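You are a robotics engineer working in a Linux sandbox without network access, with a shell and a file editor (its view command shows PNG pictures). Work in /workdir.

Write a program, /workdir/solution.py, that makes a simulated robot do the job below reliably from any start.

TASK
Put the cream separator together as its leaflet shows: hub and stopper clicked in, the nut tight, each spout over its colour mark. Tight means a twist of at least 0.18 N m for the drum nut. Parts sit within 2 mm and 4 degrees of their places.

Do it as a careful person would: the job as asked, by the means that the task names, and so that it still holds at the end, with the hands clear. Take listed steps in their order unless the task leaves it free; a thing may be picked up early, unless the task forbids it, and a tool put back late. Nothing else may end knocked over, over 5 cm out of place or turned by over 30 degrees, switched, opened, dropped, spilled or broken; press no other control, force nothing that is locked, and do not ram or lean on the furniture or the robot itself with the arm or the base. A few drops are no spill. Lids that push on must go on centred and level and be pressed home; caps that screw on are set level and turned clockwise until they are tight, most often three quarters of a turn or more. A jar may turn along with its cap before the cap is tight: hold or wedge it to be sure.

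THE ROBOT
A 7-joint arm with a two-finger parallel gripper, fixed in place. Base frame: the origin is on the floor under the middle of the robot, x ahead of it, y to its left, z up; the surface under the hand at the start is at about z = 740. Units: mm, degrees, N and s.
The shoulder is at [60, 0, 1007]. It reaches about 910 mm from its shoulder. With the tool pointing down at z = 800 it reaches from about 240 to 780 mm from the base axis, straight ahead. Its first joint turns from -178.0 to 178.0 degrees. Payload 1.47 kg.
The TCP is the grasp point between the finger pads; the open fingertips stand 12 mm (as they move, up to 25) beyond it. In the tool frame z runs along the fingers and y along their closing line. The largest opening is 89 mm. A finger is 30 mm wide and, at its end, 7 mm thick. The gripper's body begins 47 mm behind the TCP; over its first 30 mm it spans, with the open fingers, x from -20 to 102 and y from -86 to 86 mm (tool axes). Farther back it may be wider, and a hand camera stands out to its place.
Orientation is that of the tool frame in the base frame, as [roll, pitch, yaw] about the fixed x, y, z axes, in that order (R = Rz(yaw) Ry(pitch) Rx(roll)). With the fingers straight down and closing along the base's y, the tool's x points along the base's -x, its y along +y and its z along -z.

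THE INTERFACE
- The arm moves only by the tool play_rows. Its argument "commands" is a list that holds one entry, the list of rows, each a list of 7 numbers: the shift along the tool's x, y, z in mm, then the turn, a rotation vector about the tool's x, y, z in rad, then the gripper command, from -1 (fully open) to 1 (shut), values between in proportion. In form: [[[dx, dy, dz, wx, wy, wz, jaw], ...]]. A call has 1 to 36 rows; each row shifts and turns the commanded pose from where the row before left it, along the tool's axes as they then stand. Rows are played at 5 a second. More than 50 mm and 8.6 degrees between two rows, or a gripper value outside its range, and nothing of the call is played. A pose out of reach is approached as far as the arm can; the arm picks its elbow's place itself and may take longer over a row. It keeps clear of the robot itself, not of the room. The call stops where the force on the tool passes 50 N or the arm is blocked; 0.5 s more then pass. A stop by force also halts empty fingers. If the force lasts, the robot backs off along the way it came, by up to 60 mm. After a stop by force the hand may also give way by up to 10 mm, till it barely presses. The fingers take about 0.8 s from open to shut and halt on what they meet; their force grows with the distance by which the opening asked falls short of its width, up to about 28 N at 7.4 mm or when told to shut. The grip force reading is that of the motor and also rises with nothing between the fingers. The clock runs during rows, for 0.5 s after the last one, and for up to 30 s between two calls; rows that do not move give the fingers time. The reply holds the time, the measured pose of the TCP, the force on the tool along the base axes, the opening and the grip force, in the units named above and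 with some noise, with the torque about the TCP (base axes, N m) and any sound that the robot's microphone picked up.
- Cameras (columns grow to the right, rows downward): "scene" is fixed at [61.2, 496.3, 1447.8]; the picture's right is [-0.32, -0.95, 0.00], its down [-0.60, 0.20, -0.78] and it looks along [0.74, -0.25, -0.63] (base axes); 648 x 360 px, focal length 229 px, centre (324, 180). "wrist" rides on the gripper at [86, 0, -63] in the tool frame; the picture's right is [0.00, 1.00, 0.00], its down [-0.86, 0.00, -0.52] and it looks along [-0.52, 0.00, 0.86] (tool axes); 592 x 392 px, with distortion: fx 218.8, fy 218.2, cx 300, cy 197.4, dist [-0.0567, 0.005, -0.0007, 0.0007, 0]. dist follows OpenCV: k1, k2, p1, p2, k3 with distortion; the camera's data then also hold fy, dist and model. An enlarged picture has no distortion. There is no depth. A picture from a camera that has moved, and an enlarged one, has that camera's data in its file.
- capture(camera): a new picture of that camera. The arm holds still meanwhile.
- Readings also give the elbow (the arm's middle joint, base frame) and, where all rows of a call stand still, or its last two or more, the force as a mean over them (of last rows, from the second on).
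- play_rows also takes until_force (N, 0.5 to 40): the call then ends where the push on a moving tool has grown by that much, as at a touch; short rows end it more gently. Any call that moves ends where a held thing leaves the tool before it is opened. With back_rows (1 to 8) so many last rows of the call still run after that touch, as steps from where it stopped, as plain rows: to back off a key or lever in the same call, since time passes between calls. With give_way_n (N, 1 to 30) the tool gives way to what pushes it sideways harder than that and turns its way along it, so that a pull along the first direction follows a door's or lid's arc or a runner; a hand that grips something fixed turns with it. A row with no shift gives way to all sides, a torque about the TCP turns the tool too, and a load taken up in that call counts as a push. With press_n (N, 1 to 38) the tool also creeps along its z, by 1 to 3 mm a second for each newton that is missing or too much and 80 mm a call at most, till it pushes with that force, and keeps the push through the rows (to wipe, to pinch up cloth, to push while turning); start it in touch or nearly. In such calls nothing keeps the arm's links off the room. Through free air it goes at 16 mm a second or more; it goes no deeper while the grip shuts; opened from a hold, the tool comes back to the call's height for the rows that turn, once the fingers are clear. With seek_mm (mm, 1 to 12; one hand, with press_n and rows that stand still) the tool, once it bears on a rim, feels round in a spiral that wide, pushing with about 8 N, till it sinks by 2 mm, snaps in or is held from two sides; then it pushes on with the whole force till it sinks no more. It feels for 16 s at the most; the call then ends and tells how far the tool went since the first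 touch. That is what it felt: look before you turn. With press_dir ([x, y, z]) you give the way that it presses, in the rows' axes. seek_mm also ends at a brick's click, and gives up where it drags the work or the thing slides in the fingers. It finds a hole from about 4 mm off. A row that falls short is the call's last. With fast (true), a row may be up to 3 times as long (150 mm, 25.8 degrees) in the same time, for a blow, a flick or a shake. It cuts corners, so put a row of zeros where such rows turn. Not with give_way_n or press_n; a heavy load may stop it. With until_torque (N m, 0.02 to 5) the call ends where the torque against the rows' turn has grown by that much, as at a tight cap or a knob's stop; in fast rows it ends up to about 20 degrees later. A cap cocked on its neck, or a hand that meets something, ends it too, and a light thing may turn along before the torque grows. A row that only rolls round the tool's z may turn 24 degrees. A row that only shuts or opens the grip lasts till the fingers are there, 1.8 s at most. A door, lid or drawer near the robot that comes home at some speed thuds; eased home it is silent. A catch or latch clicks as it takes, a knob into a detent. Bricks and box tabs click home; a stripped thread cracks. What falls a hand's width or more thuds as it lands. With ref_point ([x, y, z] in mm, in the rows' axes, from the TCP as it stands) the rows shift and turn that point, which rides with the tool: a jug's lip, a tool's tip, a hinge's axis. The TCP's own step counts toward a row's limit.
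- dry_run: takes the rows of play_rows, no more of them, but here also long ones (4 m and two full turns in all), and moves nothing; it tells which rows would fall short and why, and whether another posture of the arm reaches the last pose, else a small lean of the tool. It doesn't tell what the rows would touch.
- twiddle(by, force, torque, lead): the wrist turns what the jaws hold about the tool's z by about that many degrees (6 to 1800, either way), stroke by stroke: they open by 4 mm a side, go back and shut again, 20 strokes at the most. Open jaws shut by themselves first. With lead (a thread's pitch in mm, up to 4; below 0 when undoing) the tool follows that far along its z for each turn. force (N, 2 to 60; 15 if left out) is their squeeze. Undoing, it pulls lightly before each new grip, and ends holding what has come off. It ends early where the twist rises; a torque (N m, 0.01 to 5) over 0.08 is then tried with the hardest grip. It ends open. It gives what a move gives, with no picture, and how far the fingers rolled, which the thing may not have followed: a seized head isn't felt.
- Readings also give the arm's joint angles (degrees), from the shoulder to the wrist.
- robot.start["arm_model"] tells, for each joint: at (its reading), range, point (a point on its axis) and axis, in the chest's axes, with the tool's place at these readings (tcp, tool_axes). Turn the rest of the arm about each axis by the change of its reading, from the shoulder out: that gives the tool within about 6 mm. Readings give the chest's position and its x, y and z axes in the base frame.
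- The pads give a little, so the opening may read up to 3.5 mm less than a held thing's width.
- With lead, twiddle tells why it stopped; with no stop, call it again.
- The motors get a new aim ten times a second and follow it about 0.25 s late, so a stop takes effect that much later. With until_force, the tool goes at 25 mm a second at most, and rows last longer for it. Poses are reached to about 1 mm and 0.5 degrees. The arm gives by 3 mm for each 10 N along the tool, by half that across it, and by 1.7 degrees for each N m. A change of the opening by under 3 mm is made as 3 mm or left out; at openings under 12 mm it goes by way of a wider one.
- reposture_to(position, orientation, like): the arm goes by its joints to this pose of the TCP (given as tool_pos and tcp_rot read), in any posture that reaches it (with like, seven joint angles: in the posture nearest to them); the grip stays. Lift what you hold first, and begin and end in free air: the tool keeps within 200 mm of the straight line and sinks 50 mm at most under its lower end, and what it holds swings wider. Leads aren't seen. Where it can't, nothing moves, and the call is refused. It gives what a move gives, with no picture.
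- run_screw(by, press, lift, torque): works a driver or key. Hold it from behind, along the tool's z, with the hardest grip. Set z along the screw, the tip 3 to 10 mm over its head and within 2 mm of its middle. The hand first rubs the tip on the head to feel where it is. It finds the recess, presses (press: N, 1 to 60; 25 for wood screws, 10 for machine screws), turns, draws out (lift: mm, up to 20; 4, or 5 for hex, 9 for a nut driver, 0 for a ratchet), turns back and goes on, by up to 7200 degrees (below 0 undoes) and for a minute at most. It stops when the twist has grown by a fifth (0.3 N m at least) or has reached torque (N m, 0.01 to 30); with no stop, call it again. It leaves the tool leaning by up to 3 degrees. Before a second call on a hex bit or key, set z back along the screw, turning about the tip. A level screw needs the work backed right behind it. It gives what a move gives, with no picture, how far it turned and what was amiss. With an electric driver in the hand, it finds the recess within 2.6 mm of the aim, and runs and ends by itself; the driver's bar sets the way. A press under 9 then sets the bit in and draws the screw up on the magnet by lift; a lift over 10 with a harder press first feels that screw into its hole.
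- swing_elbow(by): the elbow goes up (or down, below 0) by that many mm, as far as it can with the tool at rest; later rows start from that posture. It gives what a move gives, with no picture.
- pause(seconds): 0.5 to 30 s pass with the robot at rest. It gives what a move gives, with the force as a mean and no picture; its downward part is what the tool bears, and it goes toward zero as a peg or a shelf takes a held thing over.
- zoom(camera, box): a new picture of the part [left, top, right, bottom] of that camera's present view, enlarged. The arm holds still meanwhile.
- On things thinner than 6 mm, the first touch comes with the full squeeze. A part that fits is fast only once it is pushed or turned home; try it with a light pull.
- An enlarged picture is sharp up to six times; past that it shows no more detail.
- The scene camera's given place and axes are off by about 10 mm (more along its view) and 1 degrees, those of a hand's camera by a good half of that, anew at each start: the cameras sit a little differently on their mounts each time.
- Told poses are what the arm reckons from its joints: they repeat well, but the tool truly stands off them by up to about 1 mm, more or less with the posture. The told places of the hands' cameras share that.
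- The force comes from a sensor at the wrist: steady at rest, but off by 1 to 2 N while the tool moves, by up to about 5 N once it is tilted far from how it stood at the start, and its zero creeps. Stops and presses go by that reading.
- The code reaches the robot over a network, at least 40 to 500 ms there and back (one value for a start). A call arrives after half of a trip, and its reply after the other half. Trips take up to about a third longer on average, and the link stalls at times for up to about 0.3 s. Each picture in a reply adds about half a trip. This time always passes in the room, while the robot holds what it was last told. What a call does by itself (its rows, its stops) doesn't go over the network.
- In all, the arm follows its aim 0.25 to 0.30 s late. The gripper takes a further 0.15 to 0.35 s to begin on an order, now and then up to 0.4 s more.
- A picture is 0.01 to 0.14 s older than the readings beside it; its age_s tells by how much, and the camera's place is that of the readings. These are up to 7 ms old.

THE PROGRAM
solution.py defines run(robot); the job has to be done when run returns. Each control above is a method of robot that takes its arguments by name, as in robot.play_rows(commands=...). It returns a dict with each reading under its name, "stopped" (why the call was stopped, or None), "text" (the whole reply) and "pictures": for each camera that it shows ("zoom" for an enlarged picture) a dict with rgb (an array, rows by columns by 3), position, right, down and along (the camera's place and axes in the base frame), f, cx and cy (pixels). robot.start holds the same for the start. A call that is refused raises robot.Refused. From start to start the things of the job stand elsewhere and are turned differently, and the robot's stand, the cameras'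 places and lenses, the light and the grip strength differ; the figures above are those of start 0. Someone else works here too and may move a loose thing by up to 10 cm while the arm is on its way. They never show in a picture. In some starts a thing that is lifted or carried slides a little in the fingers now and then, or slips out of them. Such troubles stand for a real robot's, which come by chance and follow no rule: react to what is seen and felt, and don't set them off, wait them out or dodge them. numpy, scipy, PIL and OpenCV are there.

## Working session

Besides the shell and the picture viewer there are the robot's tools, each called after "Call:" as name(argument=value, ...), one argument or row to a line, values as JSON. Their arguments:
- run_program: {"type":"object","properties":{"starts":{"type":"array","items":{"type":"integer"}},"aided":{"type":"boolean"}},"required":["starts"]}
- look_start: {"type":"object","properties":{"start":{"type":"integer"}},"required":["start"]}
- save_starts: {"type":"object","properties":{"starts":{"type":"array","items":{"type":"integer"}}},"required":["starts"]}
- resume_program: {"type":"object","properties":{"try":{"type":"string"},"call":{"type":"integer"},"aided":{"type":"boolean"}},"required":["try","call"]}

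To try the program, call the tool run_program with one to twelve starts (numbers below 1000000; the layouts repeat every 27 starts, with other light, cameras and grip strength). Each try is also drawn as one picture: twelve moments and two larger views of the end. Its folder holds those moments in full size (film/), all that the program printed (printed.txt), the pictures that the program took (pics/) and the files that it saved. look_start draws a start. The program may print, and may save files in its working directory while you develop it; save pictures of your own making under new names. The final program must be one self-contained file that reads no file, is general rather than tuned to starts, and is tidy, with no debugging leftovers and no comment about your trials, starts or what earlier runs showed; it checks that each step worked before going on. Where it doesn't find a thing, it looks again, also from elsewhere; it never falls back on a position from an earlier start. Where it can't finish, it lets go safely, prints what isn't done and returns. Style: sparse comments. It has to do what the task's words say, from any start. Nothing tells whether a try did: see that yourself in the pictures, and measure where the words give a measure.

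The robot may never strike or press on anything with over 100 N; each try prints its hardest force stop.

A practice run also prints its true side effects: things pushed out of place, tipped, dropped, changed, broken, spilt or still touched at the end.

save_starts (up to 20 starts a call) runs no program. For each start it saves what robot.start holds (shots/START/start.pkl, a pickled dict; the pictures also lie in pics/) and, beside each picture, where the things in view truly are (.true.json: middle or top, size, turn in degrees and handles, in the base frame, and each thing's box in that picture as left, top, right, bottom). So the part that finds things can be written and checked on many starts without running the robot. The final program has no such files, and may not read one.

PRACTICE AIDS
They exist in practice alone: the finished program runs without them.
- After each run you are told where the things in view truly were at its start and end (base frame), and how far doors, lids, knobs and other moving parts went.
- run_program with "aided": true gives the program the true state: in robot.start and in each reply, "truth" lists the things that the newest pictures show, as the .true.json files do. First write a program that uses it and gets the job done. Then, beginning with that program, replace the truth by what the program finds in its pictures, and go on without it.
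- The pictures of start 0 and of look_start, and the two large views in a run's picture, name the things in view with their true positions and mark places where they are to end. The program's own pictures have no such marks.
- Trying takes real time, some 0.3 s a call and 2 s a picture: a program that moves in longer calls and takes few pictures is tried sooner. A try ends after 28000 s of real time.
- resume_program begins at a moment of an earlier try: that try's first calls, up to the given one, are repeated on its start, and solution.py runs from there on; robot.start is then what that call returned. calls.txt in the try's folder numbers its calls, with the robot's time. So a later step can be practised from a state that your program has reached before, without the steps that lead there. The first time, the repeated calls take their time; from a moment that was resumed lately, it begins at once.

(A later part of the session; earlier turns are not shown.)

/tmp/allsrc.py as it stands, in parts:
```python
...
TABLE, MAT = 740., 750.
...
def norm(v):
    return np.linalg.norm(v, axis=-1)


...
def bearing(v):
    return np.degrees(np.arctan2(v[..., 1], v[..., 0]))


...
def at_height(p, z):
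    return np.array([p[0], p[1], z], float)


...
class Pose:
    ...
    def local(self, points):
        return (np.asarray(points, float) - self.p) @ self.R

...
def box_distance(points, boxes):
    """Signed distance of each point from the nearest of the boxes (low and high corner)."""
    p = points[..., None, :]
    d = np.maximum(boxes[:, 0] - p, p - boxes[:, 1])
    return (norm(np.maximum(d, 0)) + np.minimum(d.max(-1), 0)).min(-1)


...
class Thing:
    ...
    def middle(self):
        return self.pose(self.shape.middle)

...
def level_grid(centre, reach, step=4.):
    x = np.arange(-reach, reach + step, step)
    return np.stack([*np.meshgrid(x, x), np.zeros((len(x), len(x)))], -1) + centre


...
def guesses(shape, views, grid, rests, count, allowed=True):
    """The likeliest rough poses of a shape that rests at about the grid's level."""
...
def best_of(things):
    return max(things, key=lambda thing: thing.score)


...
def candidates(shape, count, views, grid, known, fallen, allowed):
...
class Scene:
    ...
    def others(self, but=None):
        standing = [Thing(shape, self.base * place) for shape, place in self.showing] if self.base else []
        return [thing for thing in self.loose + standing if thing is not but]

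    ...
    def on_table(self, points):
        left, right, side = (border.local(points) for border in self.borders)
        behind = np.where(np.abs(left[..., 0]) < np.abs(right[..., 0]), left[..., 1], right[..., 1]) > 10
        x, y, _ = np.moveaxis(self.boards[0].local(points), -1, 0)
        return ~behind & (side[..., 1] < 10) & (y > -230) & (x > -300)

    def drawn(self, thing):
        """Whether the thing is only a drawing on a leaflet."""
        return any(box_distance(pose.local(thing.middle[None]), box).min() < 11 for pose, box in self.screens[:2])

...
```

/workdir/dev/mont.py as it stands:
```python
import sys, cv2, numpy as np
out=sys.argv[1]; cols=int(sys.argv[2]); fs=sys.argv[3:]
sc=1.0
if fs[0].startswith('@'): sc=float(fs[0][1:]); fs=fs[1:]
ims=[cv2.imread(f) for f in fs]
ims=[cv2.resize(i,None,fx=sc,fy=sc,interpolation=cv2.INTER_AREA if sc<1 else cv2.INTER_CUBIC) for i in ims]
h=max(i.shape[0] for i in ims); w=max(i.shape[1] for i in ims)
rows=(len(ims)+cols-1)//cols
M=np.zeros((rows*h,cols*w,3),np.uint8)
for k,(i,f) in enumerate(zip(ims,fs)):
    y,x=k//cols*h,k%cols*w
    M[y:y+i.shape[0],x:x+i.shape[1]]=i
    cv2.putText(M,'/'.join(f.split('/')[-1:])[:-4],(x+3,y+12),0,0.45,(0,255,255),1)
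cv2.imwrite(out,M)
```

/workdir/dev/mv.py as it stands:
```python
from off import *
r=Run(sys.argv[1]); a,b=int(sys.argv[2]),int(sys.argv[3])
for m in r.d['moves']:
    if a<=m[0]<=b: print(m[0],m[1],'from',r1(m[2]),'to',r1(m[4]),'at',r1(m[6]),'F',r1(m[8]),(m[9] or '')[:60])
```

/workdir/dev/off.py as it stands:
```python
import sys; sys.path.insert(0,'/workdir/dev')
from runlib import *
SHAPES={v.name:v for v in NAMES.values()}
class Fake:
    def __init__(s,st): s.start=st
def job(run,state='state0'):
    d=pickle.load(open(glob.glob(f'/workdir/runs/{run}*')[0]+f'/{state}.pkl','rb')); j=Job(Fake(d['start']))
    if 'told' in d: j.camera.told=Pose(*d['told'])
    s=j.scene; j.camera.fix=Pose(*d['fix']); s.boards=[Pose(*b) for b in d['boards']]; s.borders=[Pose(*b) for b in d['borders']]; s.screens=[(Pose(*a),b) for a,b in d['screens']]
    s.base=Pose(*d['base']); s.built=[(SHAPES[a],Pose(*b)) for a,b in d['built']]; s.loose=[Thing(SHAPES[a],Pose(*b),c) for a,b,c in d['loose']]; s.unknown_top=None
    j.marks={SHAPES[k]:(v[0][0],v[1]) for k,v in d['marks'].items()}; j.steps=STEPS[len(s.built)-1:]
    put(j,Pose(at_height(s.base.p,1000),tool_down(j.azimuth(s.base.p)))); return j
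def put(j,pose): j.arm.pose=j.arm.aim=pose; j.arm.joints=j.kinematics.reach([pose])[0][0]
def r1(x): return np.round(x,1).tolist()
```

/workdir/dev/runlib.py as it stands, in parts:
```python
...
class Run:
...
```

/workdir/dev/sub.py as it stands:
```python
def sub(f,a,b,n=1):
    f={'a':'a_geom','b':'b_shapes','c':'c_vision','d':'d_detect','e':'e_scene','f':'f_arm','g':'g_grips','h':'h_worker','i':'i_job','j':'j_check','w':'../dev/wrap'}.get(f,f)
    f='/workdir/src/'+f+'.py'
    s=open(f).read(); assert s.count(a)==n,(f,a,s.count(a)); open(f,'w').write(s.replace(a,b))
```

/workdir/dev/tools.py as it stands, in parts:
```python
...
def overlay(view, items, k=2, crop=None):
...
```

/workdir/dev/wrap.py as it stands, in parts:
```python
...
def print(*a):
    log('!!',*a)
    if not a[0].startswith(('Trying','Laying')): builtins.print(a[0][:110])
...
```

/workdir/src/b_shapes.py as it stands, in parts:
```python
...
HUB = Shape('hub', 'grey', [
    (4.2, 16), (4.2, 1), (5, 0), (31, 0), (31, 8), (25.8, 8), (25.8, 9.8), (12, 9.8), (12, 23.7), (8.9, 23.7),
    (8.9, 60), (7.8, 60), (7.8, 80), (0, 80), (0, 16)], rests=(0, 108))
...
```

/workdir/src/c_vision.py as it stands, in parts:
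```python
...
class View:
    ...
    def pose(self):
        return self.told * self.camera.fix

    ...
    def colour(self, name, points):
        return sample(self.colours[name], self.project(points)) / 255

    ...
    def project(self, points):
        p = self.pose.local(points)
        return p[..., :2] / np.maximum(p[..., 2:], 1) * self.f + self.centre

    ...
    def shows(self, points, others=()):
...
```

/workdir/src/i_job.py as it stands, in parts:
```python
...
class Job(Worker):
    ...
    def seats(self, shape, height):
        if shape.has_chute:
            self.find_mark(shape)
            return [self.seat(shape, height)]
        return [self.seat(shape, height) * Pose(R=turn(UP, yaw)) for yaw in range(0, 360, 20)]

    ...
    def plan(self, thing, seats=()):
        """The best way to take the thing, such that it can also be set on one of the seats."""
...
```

```bash
cd /workdir; dev/lg 071_start69 | cut -c1-200 | sed -n 1,75p; ls runs/071_start69 runs/071_start69/film | head -60 | tr '\n' ' '
```

```text
[37] camera [-2.7,3.6,11.3] [-0.4,-0.6,-0.2] base [406.5,356.1,739.7] err [-0.5,-0.9,-0.2] tilt 0.0/0
[38] register cast -0.065 [86.2,-0.0,-63.1] [-0.4,-1.0,-0.2] [ 0.01 0.07 -0.04]
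[74] tower True 0.21 [406.2,356.4,739.7] err [-0.8,-0.6,-0.2] tilt 0.0/0
[76] again True hub [432.8,546.2,758.5] 0.45 ->0.78 err [-0.2,-0.8,-0.5] tilt 107.4/108
[76] survey; boards [([209.0,559.3],-41.5),([628.5,155.2],-50.2)] screens [[38.6,248.0],[-31.0,276.3],[312.4,20.7]]
[76] milk bowl [707.3,272.9,783.0] 0.76 err [0.3,-1.1,0.0] tilt 0.0/0
[76] cream spout [587.4,52.3,771.0] 0.84 err [0.2,-0.5,-0.0] tilt 0.0/0 yaw -1.0
[76] skim milk spout [492.3,171.3,771.0] 0.83 err [-0.2,-0.7,-0.0] tilt 0.0/0 yaw -1.0
[76] float chamber [220.3,689.3,765.1] 0.75 err [0.3,-0.7,-0.9] tilt 0.6/0
[76] float [762.5,130.7,758.0] 0.79 err [-0.5,-1.3,-0.0] tilt 0.0/0
[76] stopper [831.6,105.6,755.5] 0.67 no truth
[76] hood [232.2,510.2,777.0] 0.63 err [-0.8,-0.8,0.0] tilt 0.0/0
[76] cone disc [105.8,637.1,766.2] 0.68 err [-0.2,0.1,-0.8] tilt 0.3/0
[76] cone disc [33.7,607.3,757.7] 0.65 err [-0.3,0.3,-1.3] tilt 0.4/0
[76] gasket [167.9,448.2,760.0] 0.62 err [-1.1,-0.8,-0.0] tilt 0.0/0
[76] cone disc [374.1,644.7,755.6] 0.62 err [-0.9,-0.3,0.6] tilt 16.9/16
[76] cone disc [277.6,419.4,759.0] 0.61 err [-0.4,-0.6,-0.0] tilt 0.0/0
[76] cone disc [139.6,555.3,757.9] 0.59 err [-0.4,-0.7,-1.1] tilt 0.3/0
[76] nut [201.6,377.3,756.0] 0.67 err [-0.4,-0.7,-0.0] tilt 0.0/0
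[76] long necked disc [100.9,468.1,760.8] 0.57 err [-0.1,-0.9,-1.2] tilt 0.4/0
[76] hub [432.8,546.2,758.5] 0.45 err [-0.2,-0.8,-0.5] tilt 107.4/108
[76] plan hub cost 22.8 w 18 lean 96 tool tilt 16 [435.2,541.3,779.0]
[76] plan hub cost 3.9 w 18 lean 102 tool tilt 13 [430.2,532.5,774.9]
[76] plan hub cost 3.9 w 18 lean 102 tool tilt 13 [430.2,532.5,774.9]
[80] confirm hub moved 0.5 0.68 err [-0.1,-0.8,0.0] tilt 107.4/108
[84] gripped w 18.1 reach 6 short 0.2
[86] held 0.83 shift [-0.4,-0.1,0.0] turn 0.5 err [-0.5,-1.5,-0.5] tilt 107.7/108
[86] plan hub cost 8.6 w 18 lean 84 tool tilt 24 [410.5,496.6,779.1]
[91] laid [398.1,489.7,831.2] tool tilt 6
[91] plan hub cost 8.8 w 18 lean 84 tool tilt 24 [410.5,496.6,779.1]
[96] confirm hub moved 1.9 0.58 err [0.7,-0.9,-0.8] tilt 108.1/108
[100] unfit 18 23.5
[102] !! Trying again: the fingers did not get round the hub.
[109] again True hub [414.0,501.3,759.1] 0.69 ->0.73 err [0.0,-0.7,-0.9] tilt 107.9/108
[109] search ['hub'] [('hub',[414.0,501.3,759.1],'0.69','err [0.0,-0.7,-0.9] tilt 107.9/108')]
[109] plan hub cost 14.4 w 18 lean 96 tool tilt 26 [408.1,507.5,778.6]
[113] confirm FAILED 0.03 err [-229.7,15.3,0.3] tilt 106.9/108
[113] !! Trying again: the hub is not where it was.
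[118] search ['hub'] []
[122] search ['hub'] []
[126] tower True 0.67 [406.4,356.1,739.7] err [-0.6,-0.9,-0.2] tilt 0.0/0
[126] search_tower hub []
[162] tower True 0.35 [406.4,356.2,739.7] err [-0.6,-0.8,-0.2] tilt 0.0/0
[162] survey; boards [([209.0,559.4],-41.5),([628.9,155.0],-50.2)] screens [[38.6,248.0],[-31.3,276.2],[312.0,20.4]]
[162] cream spout [587.4,52.4,771.0] 0.84 err [0.2,-0.4,-0.0] tilt 0.0/0 yaw -1.0
[162] skim milk spout [492.3,171.4,771.0] 0.83 err [-0.2,-0.6,-0.0] tilt 0.0/0 yaw -1.0
[162] milk bowl [707.0,272.7,783.3] 0.70 err [-0.0,-1.3,0.3] tilt 0.6/0
[162] float chamber [220.2,689.2,765.1] 0.77 err [0.2,-0.8,-0.9] tilt 0.4/0
[162] float [762.8,130.7,758.0] 0.81 err [-0.2,-1.3,-0.0] tilt 0.0/0
[162] stopper [832.0,105.7,755.6] 0.72 no truth
[162] hood [232.3,510.2,777.0] 0.60 err [-0.7,-0.8,-0.0] tilt 0.0/0
[162] cone disc [106.4,637.0,767.0] 0.67 err [0.4,-0.0,-0.0] tilt 0.0/0
[162] gasket [168.0,448.3,760.0] 0.58 err [-1.0,-0.7,-0.0] tilt 0.0/0
[162] cone disc [34.4,607.1,759.0] 0.59 err [0.4,0.1,-0.0] tilt 0.0/0
[162] cone disc [277.6,419.5,759.0] 0.59 err [-0.4,-0.5,0.0] tilt 0.0/0
[162] cone disc [374.6,645.6,755.1] 0.58 err [-0.4,0.6,0.1] tilt 21.4/16
[162] long necked disc [101.2,468.7,762.0] 0.57 err [0.2,-0.3,-0.0] tilt 0.0/0
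[162] cone disc [140.0,555.4,759.0] 0.55 err [0.0,-0.6,-0.0] tilt 0.0/0
[162] nut [201.5,377.5,756.0] 0.60 err [-0.5,-0.5,-0.0] tilt 0.0/0
[198] tower True 0.21 [406.3,356.2,739.7] err [-0.7,-0.8,-0.2] tilt 0.0/0
[200] again False hub [691.5,489.6,760.4] 0.33 ->0.16 err [47.5,4.6,0.4] tilt 101.0/108
[200] survey; boards [([209.5,559.4],-41.6),([629.3,154.7],-50.2)] screens [[38.2,247.6],[-31.9,276.1],[311.5,20.4]]
[200] float chamber [220.3,689.0,766.0] 0.84 err [0.3,-1.0,-0.0] tilt 0.0/0
[200] skim milk spout [492.8,170.9,771.0] 0.81 err [0.2,-1.0,0.0] tilt 0.0/0 yaw 0.5
[200] cream spout [587.5,52.0,771.0] 0.78 err [0.3,-0.8,0.0] tilt 0.0/0 yaw 0.0
[200] milk bowl [707.1,272.6,783.0] 0.70 err [0.1,-1.4,0.0] tilt 0.0/0
[200] stopper [831.7,105.3,755.4] 0.73 no truth
[200] float [762.7,130.2,758.8] 0.79 err [-0.3,-1.8,0.8] tilt 0.7/0
[200] hood [232.7,510.0,777.0] 0.67 err [-0.3,-1.0,-0.0] tilt 0.0/0
[200] cone disc [105.9,636.7,767.0] 0.74 err [-0.1,-0.3,0.0] tilt 0.0/0
[200] long necked disc [100.9,468.8,762.0] 0.72 err [-0.1,-0.2,0.0] tilt 0.0/0
[200] cone disc [374.6,644.6,755.5] 0.66 err [-0.4,-0.4,0.5] tilt 16.1/16
[200] cone disc [277.9,419.5,759.0] 0.63 err [-0.1,-0.5,0.0] tilt 0.0/0
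[200] gasket [168.4,448.4,760.0] 0.59 err [-0.6,-0.6,-0.0] tilt 0.0/0
[200] nut [201.8,377.2,756.0] 0.64 err [-0.2,-0.8,-0.0] tilt 0.0/0
runs/071_start69: calls.txt film film.png log.txt o074_tower.jpg o076_again_hub.jpg o080_see_hub.jpg o096_see_hub.jpg o109_again_hub.jpg o113_miss_hub.jpg o126_tower.jpg o162_tower.jpg o198_tower.jpg o200_again_hub.jpg pics pics.pkl printed.txt solution.py state0.pkl  runs/071_start69/film: 00_0s.png 01_31s.png 02_55s.png 03_83s.png 04_112s.png 05_132s.png 06_167s.png 07_224s.png 08_287s.png 09_370s.png 10_449s.png 11_566s.png 
```

```bash
cd /workdir; ./py dev/mv.py 071_start69 96 114; python3 dev/mont.py /tmp/m.png 3 @0.8 runs/071_start69/o096_see_hub.jpg runs/071_start69/o109_again_hub.jpg runs/071_start69/o113_miss_hub.jpg runs/071_start69/o200_again_hub.jpg runs/071_start69/film/07_224s.png runs/071_start69/film/11_566s.png; sed -n 96,115p runs/071_start69/calls.txt | cut -c1-120
```

```text
97 feel from [391.0, 485.1, 829.8] to [407.6, 497.0, 784.8] at [408.1, 497.1, 784.6] F [0.1, -0.2, -0.3] 
98 move from [408.1, 497.1, 784.6] to [407.6, 497.0, 784.8] at [408.0, 497.1, 784.7] F [0.2, -0.2, 0.0] 
99 feel from [408.0, 497.1, 784.7] to [410.1, 498.4, 778.5] at [410.1, 498.0, 778.0] F [0.3, 0.2, 0.2] 
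102 move from [410.2, 498.0, 778.2] to [390.7, 486.9, 828.5] at [390.8, 486.4, 828.2] F [0.5, -0.2, -0.2] 
104 move from [391.0, 486.6, 828.2] to [400.6, 510.8, 959.1] at [400.9, 510.8, 959.5] F [0.2, -0.1, -0.2] 
106 move from [400.9, 510.8, 959.5] to [477.2, 404.4, 923.1] at [478.1, 403.9, 923.1] F [-0.1, 0.1, -0.1] 
108 move from [478.1, 403.9, 923.1] to [411.5, 471.7, 898.2] at [412.0, 471.8, 898.2] F [0.2, -0.1, 0.0] 
111 move from [412.1, 471.7, 898.2] to [387.6, 520.7, 847.9] at [388.1, 520.5, 847.4] F [0.1, -0.1, 0.0] 
112 feel from [388.1, 520.5, 847.4] to [387.6, 520.7, 827.9] at [388.1, 520.7, 827.5] F [0.4, -0.2, 0.1] 
96 266.6 s zoom
97 270.9 s play_rows
98 271.8 s play_rows
99 273.7 s play_rows
100 275.3 s play_rows
101 276.8 s play_rows
102 278.7 s play_rows
103 280.4 s play_rows
104 283.6 s play_rows
105 283.8 s zoom
106 287.1 s play_rows
107 287.3 s zoom
108 292.5 s play_rows
109 292.7 s zoom
110 301.2 s play_rows
111 307.8 s play_rows
112 309.3 s play_rows
113 309.5 s zoom
114 312.1 s play_rows
115 315.8 s play_rows
```

View /tmp/m.png

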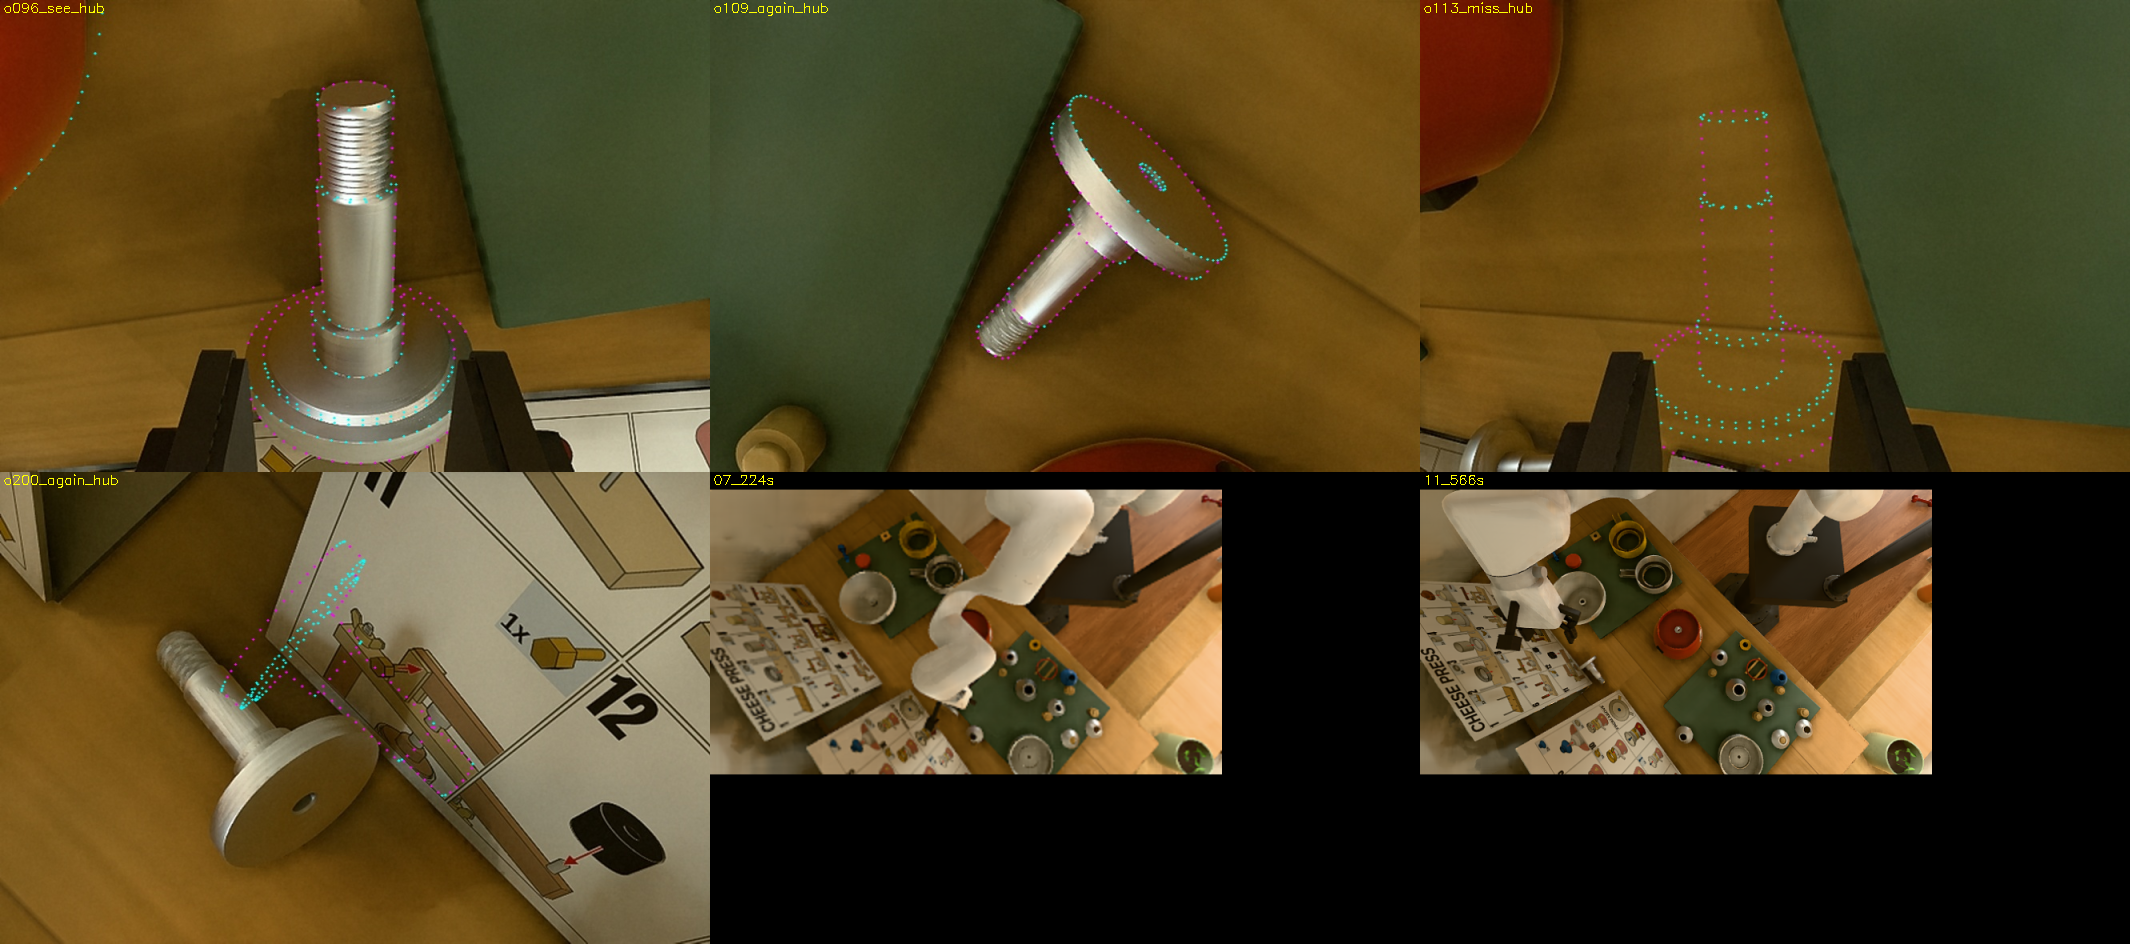

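```bash
cd /workdir; cat dev/tools.py | head -30; cat > /tmp/t.py <<'EOF'
from off import *
import time
j=job('071_start69'); r=Run('071_start69'); s=j.scene
s.loose=[t for t in s.loose if t.shape is not HUB]
H=np.array([644,485,760.])
for a,b in((127,162),(163,198)):
    ns=[n for n in sorted(r.pics) if a<=n<=b]; views=[r[n] for n in ns]
    print([(n,r1(r[n].project(H)),int(norm(r[n].pose.p-H))) for n in ns if r[n].shows(H[None])[0]])
    left,right=s.boards; grid=level_grid(at_height((left.p+right.p)/2,TABLE+6),620)
    t=time.time(); g=guesses(HUB,views,grid,HUB.rests,16,s.on_table(grid))
    print([(r1(x.middle[:2]),round(x.score,3)) for x in g],time.time()-t)
    print([(r1(x.middle),round(x.score,2)) for x in candidates(HUB,8,views,grid,s.others(),True,s.on_table(grid))])
EOF
./py /tmp/t.py
```

```text
import sys, pickle, glob, time
import numpy as np, cv2
def load_src():
    g={}
    code=''.join(open(f).read() for f in sorted(glob.glob('/workdir/src/*.py')))
    open('/tmp/allsrc.py','w').write(code)
    exec(compile(code,'/tmp/allsrc.py','exec'),g); return g
G=load_src(); globals().update({k:v for k,v in G.items() if not k.startswith('__')})
def start(s): return pickle.load(open(f'/workdir/shots/{s}/start.pkl','rb'))
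def overlay(view, items, k=2, crop=None):
    im=cv2.resize(np.clip(view.rgb,0,255).astype(np.uint8)[...,::-1],None,fx=k,fy=k,interpolation=cv2.INTER_CUBIC)
    al=[]
    for sh,po in items:
        p,uv,n,w=view.outline(sh,po)
        al.append(uv)
        for (u,v),ww in zip(uv,w):
            cv2.circle(im,(int(((u+.5)*k-.5)*16),int(((v+.5)*k-.5)*16)),14,(255,0,255) if ww>.55 else (255,255,0),-1,cv2.LINE_AA,4)
    if crop and len(np.vstack(al)):
        uv=np.vstack(al)*k; c=(uv.min(0)+uv.max(0))/2; h=max((uv.max(0)-uv.min(0)).max()*.6,10)
        M=np.array([[crop/2/h,0,crop/2-c[0]*crop/2/h],[0,crop/2/h,crop/2-c[1]*crop/2/h]])
        im=cv2.warpAffine(im,M,(crop,crop),flags=cv2.INTER_LINEAR)
    return im
def grid(ims,cols,out='/tmp/m.png',labels=None):
    h=max(i.shape[0] for i in ims); w=max(i.shape[1] for i in ims); rows=(len(ims)+cols-1)//cols
    M=np.zeros((rows*h,cols*w,3),np.uint8)
    for k,i in enumerate(ims):
        y,x=k//cols*h,k%cols*w; M[y:y+i.shape[0],x:x+i.shape[1]]=i
        if labels: cv2.putText(M,str(labels[k]),(x+3,y+13),0,0.45,(0,255,255),1)
    cv2.imwrite(out,M)
[(136, [185.0, 73.5], 328), (154, [125.6, 184.6], 289)]
[([223.4, 689.0], np.float64(0.275)), ([215.4, 709.0], np.float64(0.206)), ([567.4, 169.0], np.float64(0.173)), ([643.4, 481.0], np.float64(0.153)), ([199.4, 677.0], np.float64(0.145)), ([211.4, 681.0], np.float64(0.133)), ([243.4, 697.0], np.float64(0.127)), ([227.4, 677.0], np.float64(0.124)), ([139.4, 553.0], np.float64(0.124)), ([103.4, 637.0], np.float64(0.121)), ([279.4, 417.0], np.float64(0.115)), ([215.4, 697.0], np.float64(0.113)), ([227.4, 693.0], np.float64(0.111)), ([223.4, 681.0], np.float64(0.108)), ([375.4, 645.0], np.float64(0.107)), ([35.4, 605.0], np.float64(0.106))] 5.694390058517456
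[([644.4, 484.0, 759.5], np.float64(0.67)), ([323.7, 806.8, 766.4], np.float64(0.23)), ([318.8, 837.0, 798.9], np.float64(0.17)), ([502.4, 603.7, 766.1], np.float64(0.15)), ([195.5, 518.6, 765.2], np.float64(0.1)), ([215.2, 539.4, 764.2], np.float64(0.11))]
[(172, [421.8, 88.6], 321), (174, [103.9, 24.1], 366), (188, [21.6, 99.3], 308), (190, [414.8, 62.7], 265)]
[([219.4, 689.0], np.float64(0.385)), ([643.4, 485.0], np.float64(0.187)), ([215.4, 709.0], np.float64(0.175)), ([211.4, 685.0], np.float64(0.162)), ([107.4, 637.0], np.float64(0.154)), ([223.4, 701.0], np.float64(0.147)), ([203.4, 685.0], np.float64(0.145)), ([187.4, 697.0], np.float64(0.143)), ([563.4, 165.0], np.float64(0.124)), ([215.4, 677.0], np.float64(0.123)), ([711.4, 269.0], np.float64(0.111)), ([139.4, 557.0], np.float64(0.109)), ([223.4, 701.0], np.float64(0.107)), ([259.4, 745.0], np.float64(0.104)), ([375.4, 641.0], np.float64(0.104)), ([151.4, 669.0], np.float64(0.104))] 6.0434088706970215
[([644.2, 483.9, 759.7], np.float64(0.66)), ([330.0, 821.4, 765.3], np.float64(0.35))]
```

```bash
cd /workdir; cat > /tmp/t.py <<'EOF'
from off import *
j=job('071_start69'); r=Run('071_start69'); s=j.scene
s.loose=[t for t in s.loose if t.shape is not HUB]
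H=np.array([644,485,760.])
print([r1(b.local(H)) for b in s.borders],[box_distance(p.local(H[None]),b).min() for p,b in s.screens[:2]],[r1(bearing(b.R[:,0])) for b in s.borders],[r1(b.p) for b in s.borders])
ns=[n for n in sorted(r.pics) if 127<=n<=162]; views=[r[n] for n in ns]
left,right=s.boards; grid=level_grid(at_height((left.p+right.p)/2,TABLE+6),620)
t=best_of(list(candidates(HUB,8,views,grid,s.others(),True,s.on_table(grid))))
print(t.score,s.drawn(t),r1(t.pose.axis))
for p,b in s.screens[:2]: print(r1(np.sort(box_distance(p.local(t.cloud),b))[[0,len(t.cloud)//4,len(t.cloud)//2,-1]]))
s.loose.append(t); j.arm.opening=88
print(j.plan(t)[1], j.plan(t,j.seats(HUB,84))[1])
v=r[200]; im=overlay(v,[t],1.5)
for b in s.borders[:2]:
    uv=v.project(b(np.array([(x,0,0) for x in range(-330,331,10)],float)))*1.5
    for u in uv: cv2.circle(im,tuple(int(x) for x in np.clip(u,-9999,9999)),3,(0,0,255),-1)
v=r[136]; im2=overlay(v,[t],1.5)
for b in s.borders[:2]:
    uv=v.project(b(np.array([(x,0,0) for x in range(-330,331,10)],float)))*1.5
    for u in uv: cv2.circle(im2,tuple(int(x) for x in np.clip(u,-9999,9999)),3,(0,0,255),-1)
G['grid']=None
cv2.imwrite('/tmp/m.png',np.hstack([im,im2]))
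EOF
./py /tmp/t.py
```

```text
[[334.8, 34.5, 20.0], [-217.2, -30.1, 20.0], [-233.2, -543.7, 20.0]] [np.float64(4.826788190674733), np.float64(35.750477171115016)] [-50.0, -44.0, -137.0] [[402.4, 719.3, 740.0], [821.1, 355.8, 740.0], [844.2, -71.6, 740.0]]
0.6745869505450675 True [-0.6, 0.7, -0.3]
[-27.2, 21.4, 34.7, 53.4]
[12.2, 29.1, 38.9, 74.5]
26.73301795627891 inf
```

View /tmp/m.png

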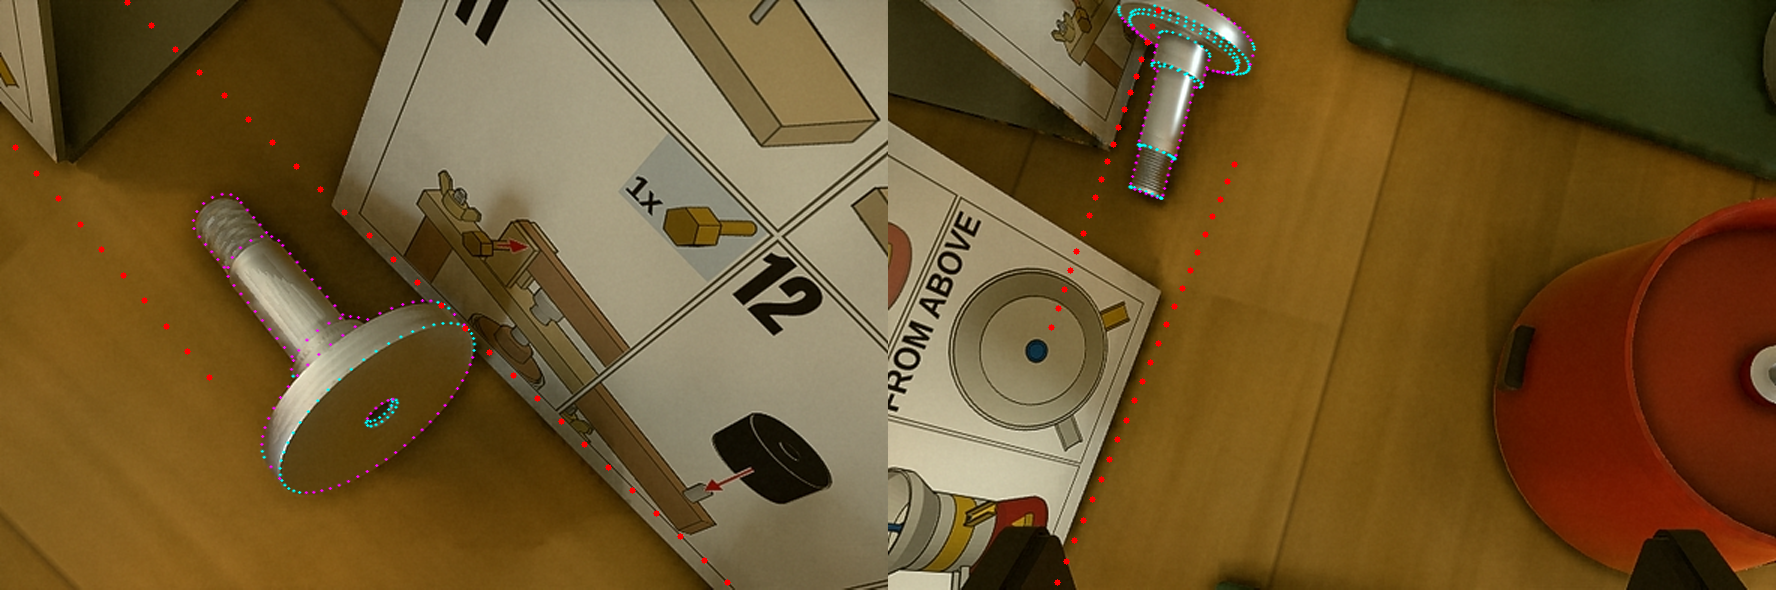

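```bash
cd /workdir; cat > /tmp/t.py <<'EOF'
from off import *
import os
def span_of(border, views):
    x = np.arange(0, 331, 6.)
    ends = []
    for side in (-1, 1):
        foot = border(np.c_[side * x, 0 * x + 9, 0 * x])
        bare = np.clip(sum(v.colour('warm', foot) - v.colour('grey', foot) for v in views), -1, 1)
        ends.append(side * (x[np.argmin(np.cumsum(bare - .05))]))
    return ends
for d in sorted(glob.glob('runs/07[01]_start*')+glob.glob('runs/068_start*')):
    name=os.path.basename(d)
    if not os.path.exists(d+'/state0.pkl'): continue
    j=job(name); r=Run(name); s=j.scene
    views=[r[n] for n in sorted(r.pics)[:5]]
    E=[span_of(b,views) for b in s.borders[:2]]
    print(name,int(name[9:])%27,r1(E),[e[1]-e[0] for e in E])
EOF
./py /tmp/t.py
```

```text
068_start28 1 [[-270.0, 156.0], [-198.0, 168.0]] [np.float64(426.0), np.float64(366.0)]
068_start29 2 [[-276.0, 150.0], [-210.0, 216.0]] [np.float64(426.0), np.float64(426.0)]
068_start30 3 [[-144.0, 276.0], [-330.0, 204.0]] [np.float64(420.0), np.float64(534.0)]
068_start31 4 [[-216.0, 210.0], [-222.0, 198.0]] [np.float64(426.0), np.float64(420.0)]
068_start36 9 [[-216.0, 210.0], [-222.0, 204.0]] [np.float64(426.0), np.float64(426.0)]
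068_start39 12 [[-270.0, 162.0], [-228.0, 198.0]] [np.float64(432.0), np.float64(426.0)]
068_start41 14 [[-180.0, 246.0], [-330.0, 216.0]] [np.float64(426.0), np.float64(546.0)]
068_start42 15 [[-168.0, 264.0], [-330.0, 24.0]] [np.float64(432.0), np.float64(354.0)]
070_start46 19 [[-126.0, 198.0], [-330.0, 198.0]] [np.float64(324.0), np.float64(528.0)]
070_start47 20 [[-138.0, 288.0], [-330.0, 210.0]] [np.float64(426.0), np.float64(540.0)]
070_start48 21 [[-246.0, 186.0], [-216.0, 204.0]] [np.float64(432.0), np.float64(420.0)]
070_start51 24 [[-270.0, 150.0], [-210.0, 216.0]] [np.float64(420.0), np.float64(426.0)]
070_start52 25 [[-216.0, 204.0], [-216.0, 204.0]] [np.float64(420.0), np.float64(420.0)]
070_start53 26 [[-192.0, 240.0], [-330.0, 216.0]] [np.float64(432.0), np.float64(546.0)]
070_start57 3 [[-150.0, 282.0], [-330.0, 210.0]] [np.float64(432.0), np.float64(540.0)]
070_start58 4 [[-228.0, 204.0], [-216.0, 204.0]] [np.float64(432.0), np.float64(420.0)]
071_start59 5 [[-276.0, 150.0], [-228.0, 192.0]] [np.float64(426.0), np.float64(420.0)]
071_start60 6 [[-174.0, 246.0], [-162.0, 138.0]] [np.float64(420.0), np.float64(300.0)]
071_start61 7 [[-330.0, 126.0], [-204.0, 162.0]] [np.float64(456.0), np.float64(366.0)]
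071_start62 8 [[-204.0, 216.0], [-204.0, 216.0]] [np.float64(420.0), np.float64(420.0)]
071_start64 10 [[-162.0, 270.0], [-228.0, 156.0]] [np.float64(432.0), np.float64(384.0)]
071_start67 13 [[-162.0, 264.0], [-210.0, 216.0]] [np.float64(426.0), np.float64(426.0)]
071_start69 15 [[-138.0, 246.0], [-228.0, 192.0]] [np.float64(384.0), np.float64(420.0)]
071_start70 16 [[-198.0, 228.0], [-216.0, 204.0]] [np.float64(426.0), np.float64(420.0)]
```

```bash
cd /workdir; cat > /tmp/e.py <<'EOF'
from sub import sub
sub('e','''        """Whether the thing is only a drawing on a leaflet."""
        return any(box_distance(pose.local(thing.middle[None]), box).min() < 11 for pose, box in self.screens[:2])
''','''        """Whether the thing is only a drawing on a leaflet."""
        gap = min(box_distance(pose.local(thing.middle[None]), box).min() for pose, box in self.screens[:2])
        return gap < 11 and thing.score < .55
''')
EOF
./py /tmp/e.py; for s in 60 62; do dev/lg 071_start$s | grep -E "gauge|nudge|MOUNTED|turned|!!" | tail -32 | cut -c1-190; echo; done; grep -h "again" runs/068_start*/log.txt | grep -v Trying | awk '{print}' | grep -E "False|no truth|err \[-?[0-9]{2,}" | cut -c1-130 | head -20
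```

```text
[556] gauge [(53,40),(-51,39)] err [0.1,-0.8,-0.7] skim mi +0.1+0.7 cream s +0.7+0.2 float c +0.6-0.3
[556] == MOUNTED float chamber 162 call 556
[579] gauge [(-51,40),(53,40)] err [-0.1,-0.6,-0.7] skim mi +0.3+0.6 cream s +0.8+0.2 float c +0.8-0.4 float +1.7-0.5
[586] nudge -17 [0.0,0.0,171.0]
[591] gauge [(-51,39),(53,40)] err [-0.4,-1.3,-0.7] skim mi -1.2-0.6 cream s -0.2-0.6 float c -0.3-1.4 float +0.1+0.1
[591] == MOUNTED float 171 call 591
[615] gauge [(-52,29),(54,30)] err [0.4,-1.2,-0.7] skim mi -1.4-0.3 cream s -0.7-0.1 float c -0.5-1.1 milk bo -0.3-1.3
[627] nudge -104 [0.0,0.0,188.0]
[632] gauge [(-51,30),(53,30)] err [0.1,-0.8,-0.7] skim mi -1.5-0.4 cream s -0.7-0.3 float c -0.4-0.8 milk bo -0.1-0.5
[639] nudge -165 [0.5,0.4,188.0]
[644] gauge [(-51,30),(53,30)] err [0.2,-1.0,-0.7] skim mi -1.5-0.4 cream s -0.4-0.1 float c +0.2-0.5 milk bo +0.8-0.2
[655] nudge -166 [0.5,0.3,188.0]
[660] gauge [(-51,30),(53,29)] err [0.2,-0.9,-0.7] skim mi -1.5-0.4 cream s -0.3-0.2 float c +0.0-0.4 milk bo +0.3+0.1
[667] nudge -164 [0.6,0.4,188.0]
[672] gauge [(-51,30),(53,30)] err [0.1,-1.2,-0.7] skim mi -1.4-0.4 cream s -0.1-0.1 float c +0.3-0.2 milk bo +0.6+0.3
[672] == MOUNTED milk bowl 188 call 672
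[729] gauge [(-51,30),(53,30)] err [0.6,-1.6,-0.7] skim mi -0.1+0.0 cream s -0.8+0.0 float c +0.5-1.5 milk bo +0.9-2.0 stopper +0.2-2.1
[736] nudge -85 [0.0,0.0,198.5]
[741] gauge [(-51,30),(53,29)] err [0.6,-1.1,-0.7] skim mi -0.2-0.4 cream s -0.8-0.4 float c +0.4-1.3 milk bo +0.7-0.7 stopper +0.1-0.6
[741] == MOUNTED stopper 198.5 call 741
[746] gauge [(128,39),(-141,40)] err [0.4,-0.7,-0.7] skim mi -0.1-0.4 cream s +0.3-0.9 float c +0.7-1.4 milk bo +0.7-0.9 stopper +0.7+0.1
[765] turned 90.0 -2.0 tool tilt 58
[770] gauge [(127,39),(-141,40)] err [-0.0,-0.9,-0.7] skim mi -0.3-0.7 cream s +0.6-1.1 float c +0.8-1.1 milk bo +0.9-0.8 stopper +0.7+0.3
[780] turned 126.0 -4.5 tool tilt 28
[785] gauge [(-141,39),(127,39)] err [-0.2,-1.1,-0.7] skim mi +0.2-0.3 cream s +0.4-0.1 float c +1.3-0.3 milk bo +1.3-0.1 stopper +1.1+1.0
[790] gauge [(53,30),(-51,29)] err [0.3,-1.1,-0.7] skim mi -0.0-0.5 cream s +0.4-0.3 float c +0.7-0.5 milk bo +0.9-0.0 stopper +0.8+0.9
[809] nudge 47 [0.0,0.0,198.5]
[814] gauge [(-51,30),(53,30)] err [0.8,-1.1,-0.7] skim mi -0.3-0.5 cream s +0.0-0.3 float c +0.4-0.6 milk bo -0.4-1.1 stopper -0.8-0.6
[821] nudge -143 [0.3,0.3,198.5]
[826] gauge [(-51,30),(53,30)] err [0.7,-1.3,-0.7] skim mi -0.2-0.4 cream s +0.2-0.3 float c +0.6-0.3 milk bo +0.9-0.2 stopper +0.2-0.1
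[831] gauge [(128,39),(-141,40)] err [0.7,-0.4,-0.7] skim mi -0.2-0.6 cream s -0.1-0.9 float c +0.6-0.8 milk bo +0.6-0.9 stopper +0.4+0.1
[831] !! Done: the nut bears 0.34 N m; farthest off the axis is the hood,by 1.1 mm.

[174] == MOUNTED cone disc 94 call 174
[199] == MOUNTED cone disc 99 call 199
[222] == MOUNTED cone disc 104 call 222
[246] == MOUNTED cone disc 109 call 246
[269] == MOUNTED cone disc 114 call 269
[291] == MOUNTED long necked disc 119 call 291
[354] gauge [(-39,39),(50,40)] err [-0.4,1.0,-0.6] hood +0.0+0.4
[354] == MOUNTED hood 96 call 354
[455] gauge [(-40,39),(49,40)] err [-0.4,1.3,-0.6] hood +0.0+0.1
[462] == MOUNTED nut 150 call 462
[469] gauge [(-129,39),(139,39)] err [-0.5,0.9,-0.6] hood +0.2+0.4
[495] gauge [(49,39),(-40,39)] err [-0.2,1.7,-0.6] hood -0.0-0.1 skim mi +0.3-0.6
[495] == MOUNTED skim milk spout 90 call 495
[520] gauge [(-39,39),(50,39)] err [-0.5,1.5,-0.6] hood +0.0+0.0 skim mi +0.4-0.4 cream s +0.8-0.6
[527] nudge -37 [0.0,0.0,126.0]
[532] gauge [(-39,39),(49,39)] err [-0.5,1.6,-0.6] hood +0.0-0.0 skim mi +0.3-0.5 cream s +0.5-0.4
[532] == MOUNTED cream spout 126 call 532
[557] gauge [(-39,40),(50,39)] err [-0.3,1.3,-0.6] skim mi +0.2-0.4 cream s +0.5+0.4 float c +0.7+0.3
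[557] == MOUNTED float chamber 162 call 557
[581] gauge [(-40,39),(49,39)] err [-0.5,1.4,-0.6] skim mi +0.3-0.4 cream s +0.7+0.3 float c +0.5+0.2 float +0.9+0.9
[600] nudge 43 [0.0,0.0,171.0]
[605] gauge [(-40,39),(50,39)] err [-0.2,1.4,-0.6] skim mi +0.3-0.5 cream s +0.6+0.3 float c +0.5+0.2 float -0.4-0.1
[605] == MOUNTED float 171 call 605
[629] gauge [(-40,29),(49,29)] err [-0.4,1.7,-0.6] skim mi +0.2-0.4 cream s +0.7+0.3 float c +0.4+0.2 milk bo +0.5+0.6
[629] == MOUNTED milk bowl 188 call 629
[660] gauge [(49,29),(-40,29)] err [-0.2,1.9,-0.6] skim mi +0.2-0.5 cream s +0.7+0.3 float c +0.4+0.0 milk bo +0.5+0.5
[697] gauge [(-39,29),(50,29)] err [-0.1,1.9,-0.6] skim mi +0.1-0.5 cream s +0.8+0.9 float c +0.5+0.9 milk bo +0.3+1.8 stopper -0.2+1.5
[704] nudge 96 [0.0,0.0,198.5]
[709] gauge [(-40,29),(50,29)] err [-0.1,1.8,-0.6] skim mi +0.2-0.5 cream s +0.6+0.9 float c +0.5+0.9 milk bo +0.5+0.4 stopper +0.1+0.0
[709] == MOUNTED stopper 198.5 call 709
[715] gauge [(-129,39),(-220,39)] err [0.1,1.3,-0.6] t skim mi -0.0-0.4 cream s +0.3+0.6 float c +0.4+1.3 milk bo +0.3+0.5 stopper -0.1+0.5
[715] !! Done: the nut bears 0.35 N m; farthest off the axis is the float chamber,by 1.3 mm.

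[ 282|105]   again False cone disc [943.1, 250.4, 761.6] 0.29 ->0.14 err [658.1, -207.6, -5.4] tilt 23.4/0
[ 402|144]   again False cone disc [893.4, 279.6, 759.6] 0.66 ->0.27 err [608.4, -178.4, -7.4] tilt 123.9/0
[ 407|146]   again True cone disc [707.7, 478.2, 743.1] 0.56 ->0.35 err [422.7, 20.2, -23.9] tilt 121.1/0
[ 432|153]   again False cone disc [803.1, 361.1, 762.9] 0.50 ->0.08 err [518.1, -96.9, -4.1] tilt 132.0/0
[ 473|157]   again False cone disc [728.4, 448.8, 753.5] 0.38 ->0.16 err [443.4, -9.2, -13.5] tilt 124.4/0
[ 503|159]   again False cone disc [59.6, 830.3, 754.6] 0.36 ->0.12 err [-83.4, 178.3, -4.4] tilt 121.2/0
[ 623|199]   again False cone disc [749.8, 391.5, 752.5] 0.59 ->0.05 err [464.8, -66.5, -14.5] tilt 134.8/0
[ 642|203]   again False cone disc [700.3, 464.6, 761.9] 0.54 ->0.10 err [415.3, 6.6, -5.1] tilt 133.3/0
[ 646|205]   again False cone disc [731.3, 412.2, 751.2] 0.53 ->0.04 err [446.3, -45.8, -15.8] tilt 128.0/0
[ 675|209]   again False cone disc [955.4, 71.9, 763.4] 0.51 ->0.25 err [670.4, -386.1, -3.6] tilt 129.2/0
[ 692|214]   again False cone disc [-59.5, 711.6, 746.7] 0.47 ->0.11 err [-85.5, 84.6, -10.3] tilt 129.0/20
[ 715|217]   again False cone disc [839.4, 332.0, 744.2] 0.45 ->0.14 err [554.4, -126.0, -22.8] tilt 116.0/0
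[ 720|219]   again False cone disc [796.4, 391.8, 744.7] 0.42 ->0.23 err [511.4, -66.2, -22.3] tilt 134.8/0
[1093|374]   again False cone disc [816.3, 365.1, 748.2] 0.55 ->0.16 err [531.3, -92.9, -18.8] tilt 131.9/0
[1097|376]   again False cone disc [704.6, 478.0, 748.8] 0.47 ->0.29 err [419.6, 20.0, -18.2] tilt 125.6/0
[1102|378]   again True cone disc [907.8, 274.5, 759.7] 0.47 ->0.41 err [622.8, -183.5, -7.3] tilt 117.3/0
[1137|384]   again False cone disc [887.1, 280.3, 759.9] 0.36 ->0.27 err [602.1, -177.7, -7.1] tilt 116.3/0
[1159|386]   again False cone disc [323.7, 809.3, 768.0] 0.36 ->0.19 err [180.7, 157.3, 9.0] tilt 129.0/0
[1231|418]   again False cone disc [301.4, 134.3, 763.0] 0.38 ->0.07 err [-58.6, -204.7, -81.0] tilt 125.4/0
[1249|424]   again False cone disc [354.2, 157.3, 751.0] 0.56 ->0.07 err [-5.8, -181.7, -93.0] tilt 132.0/0
```

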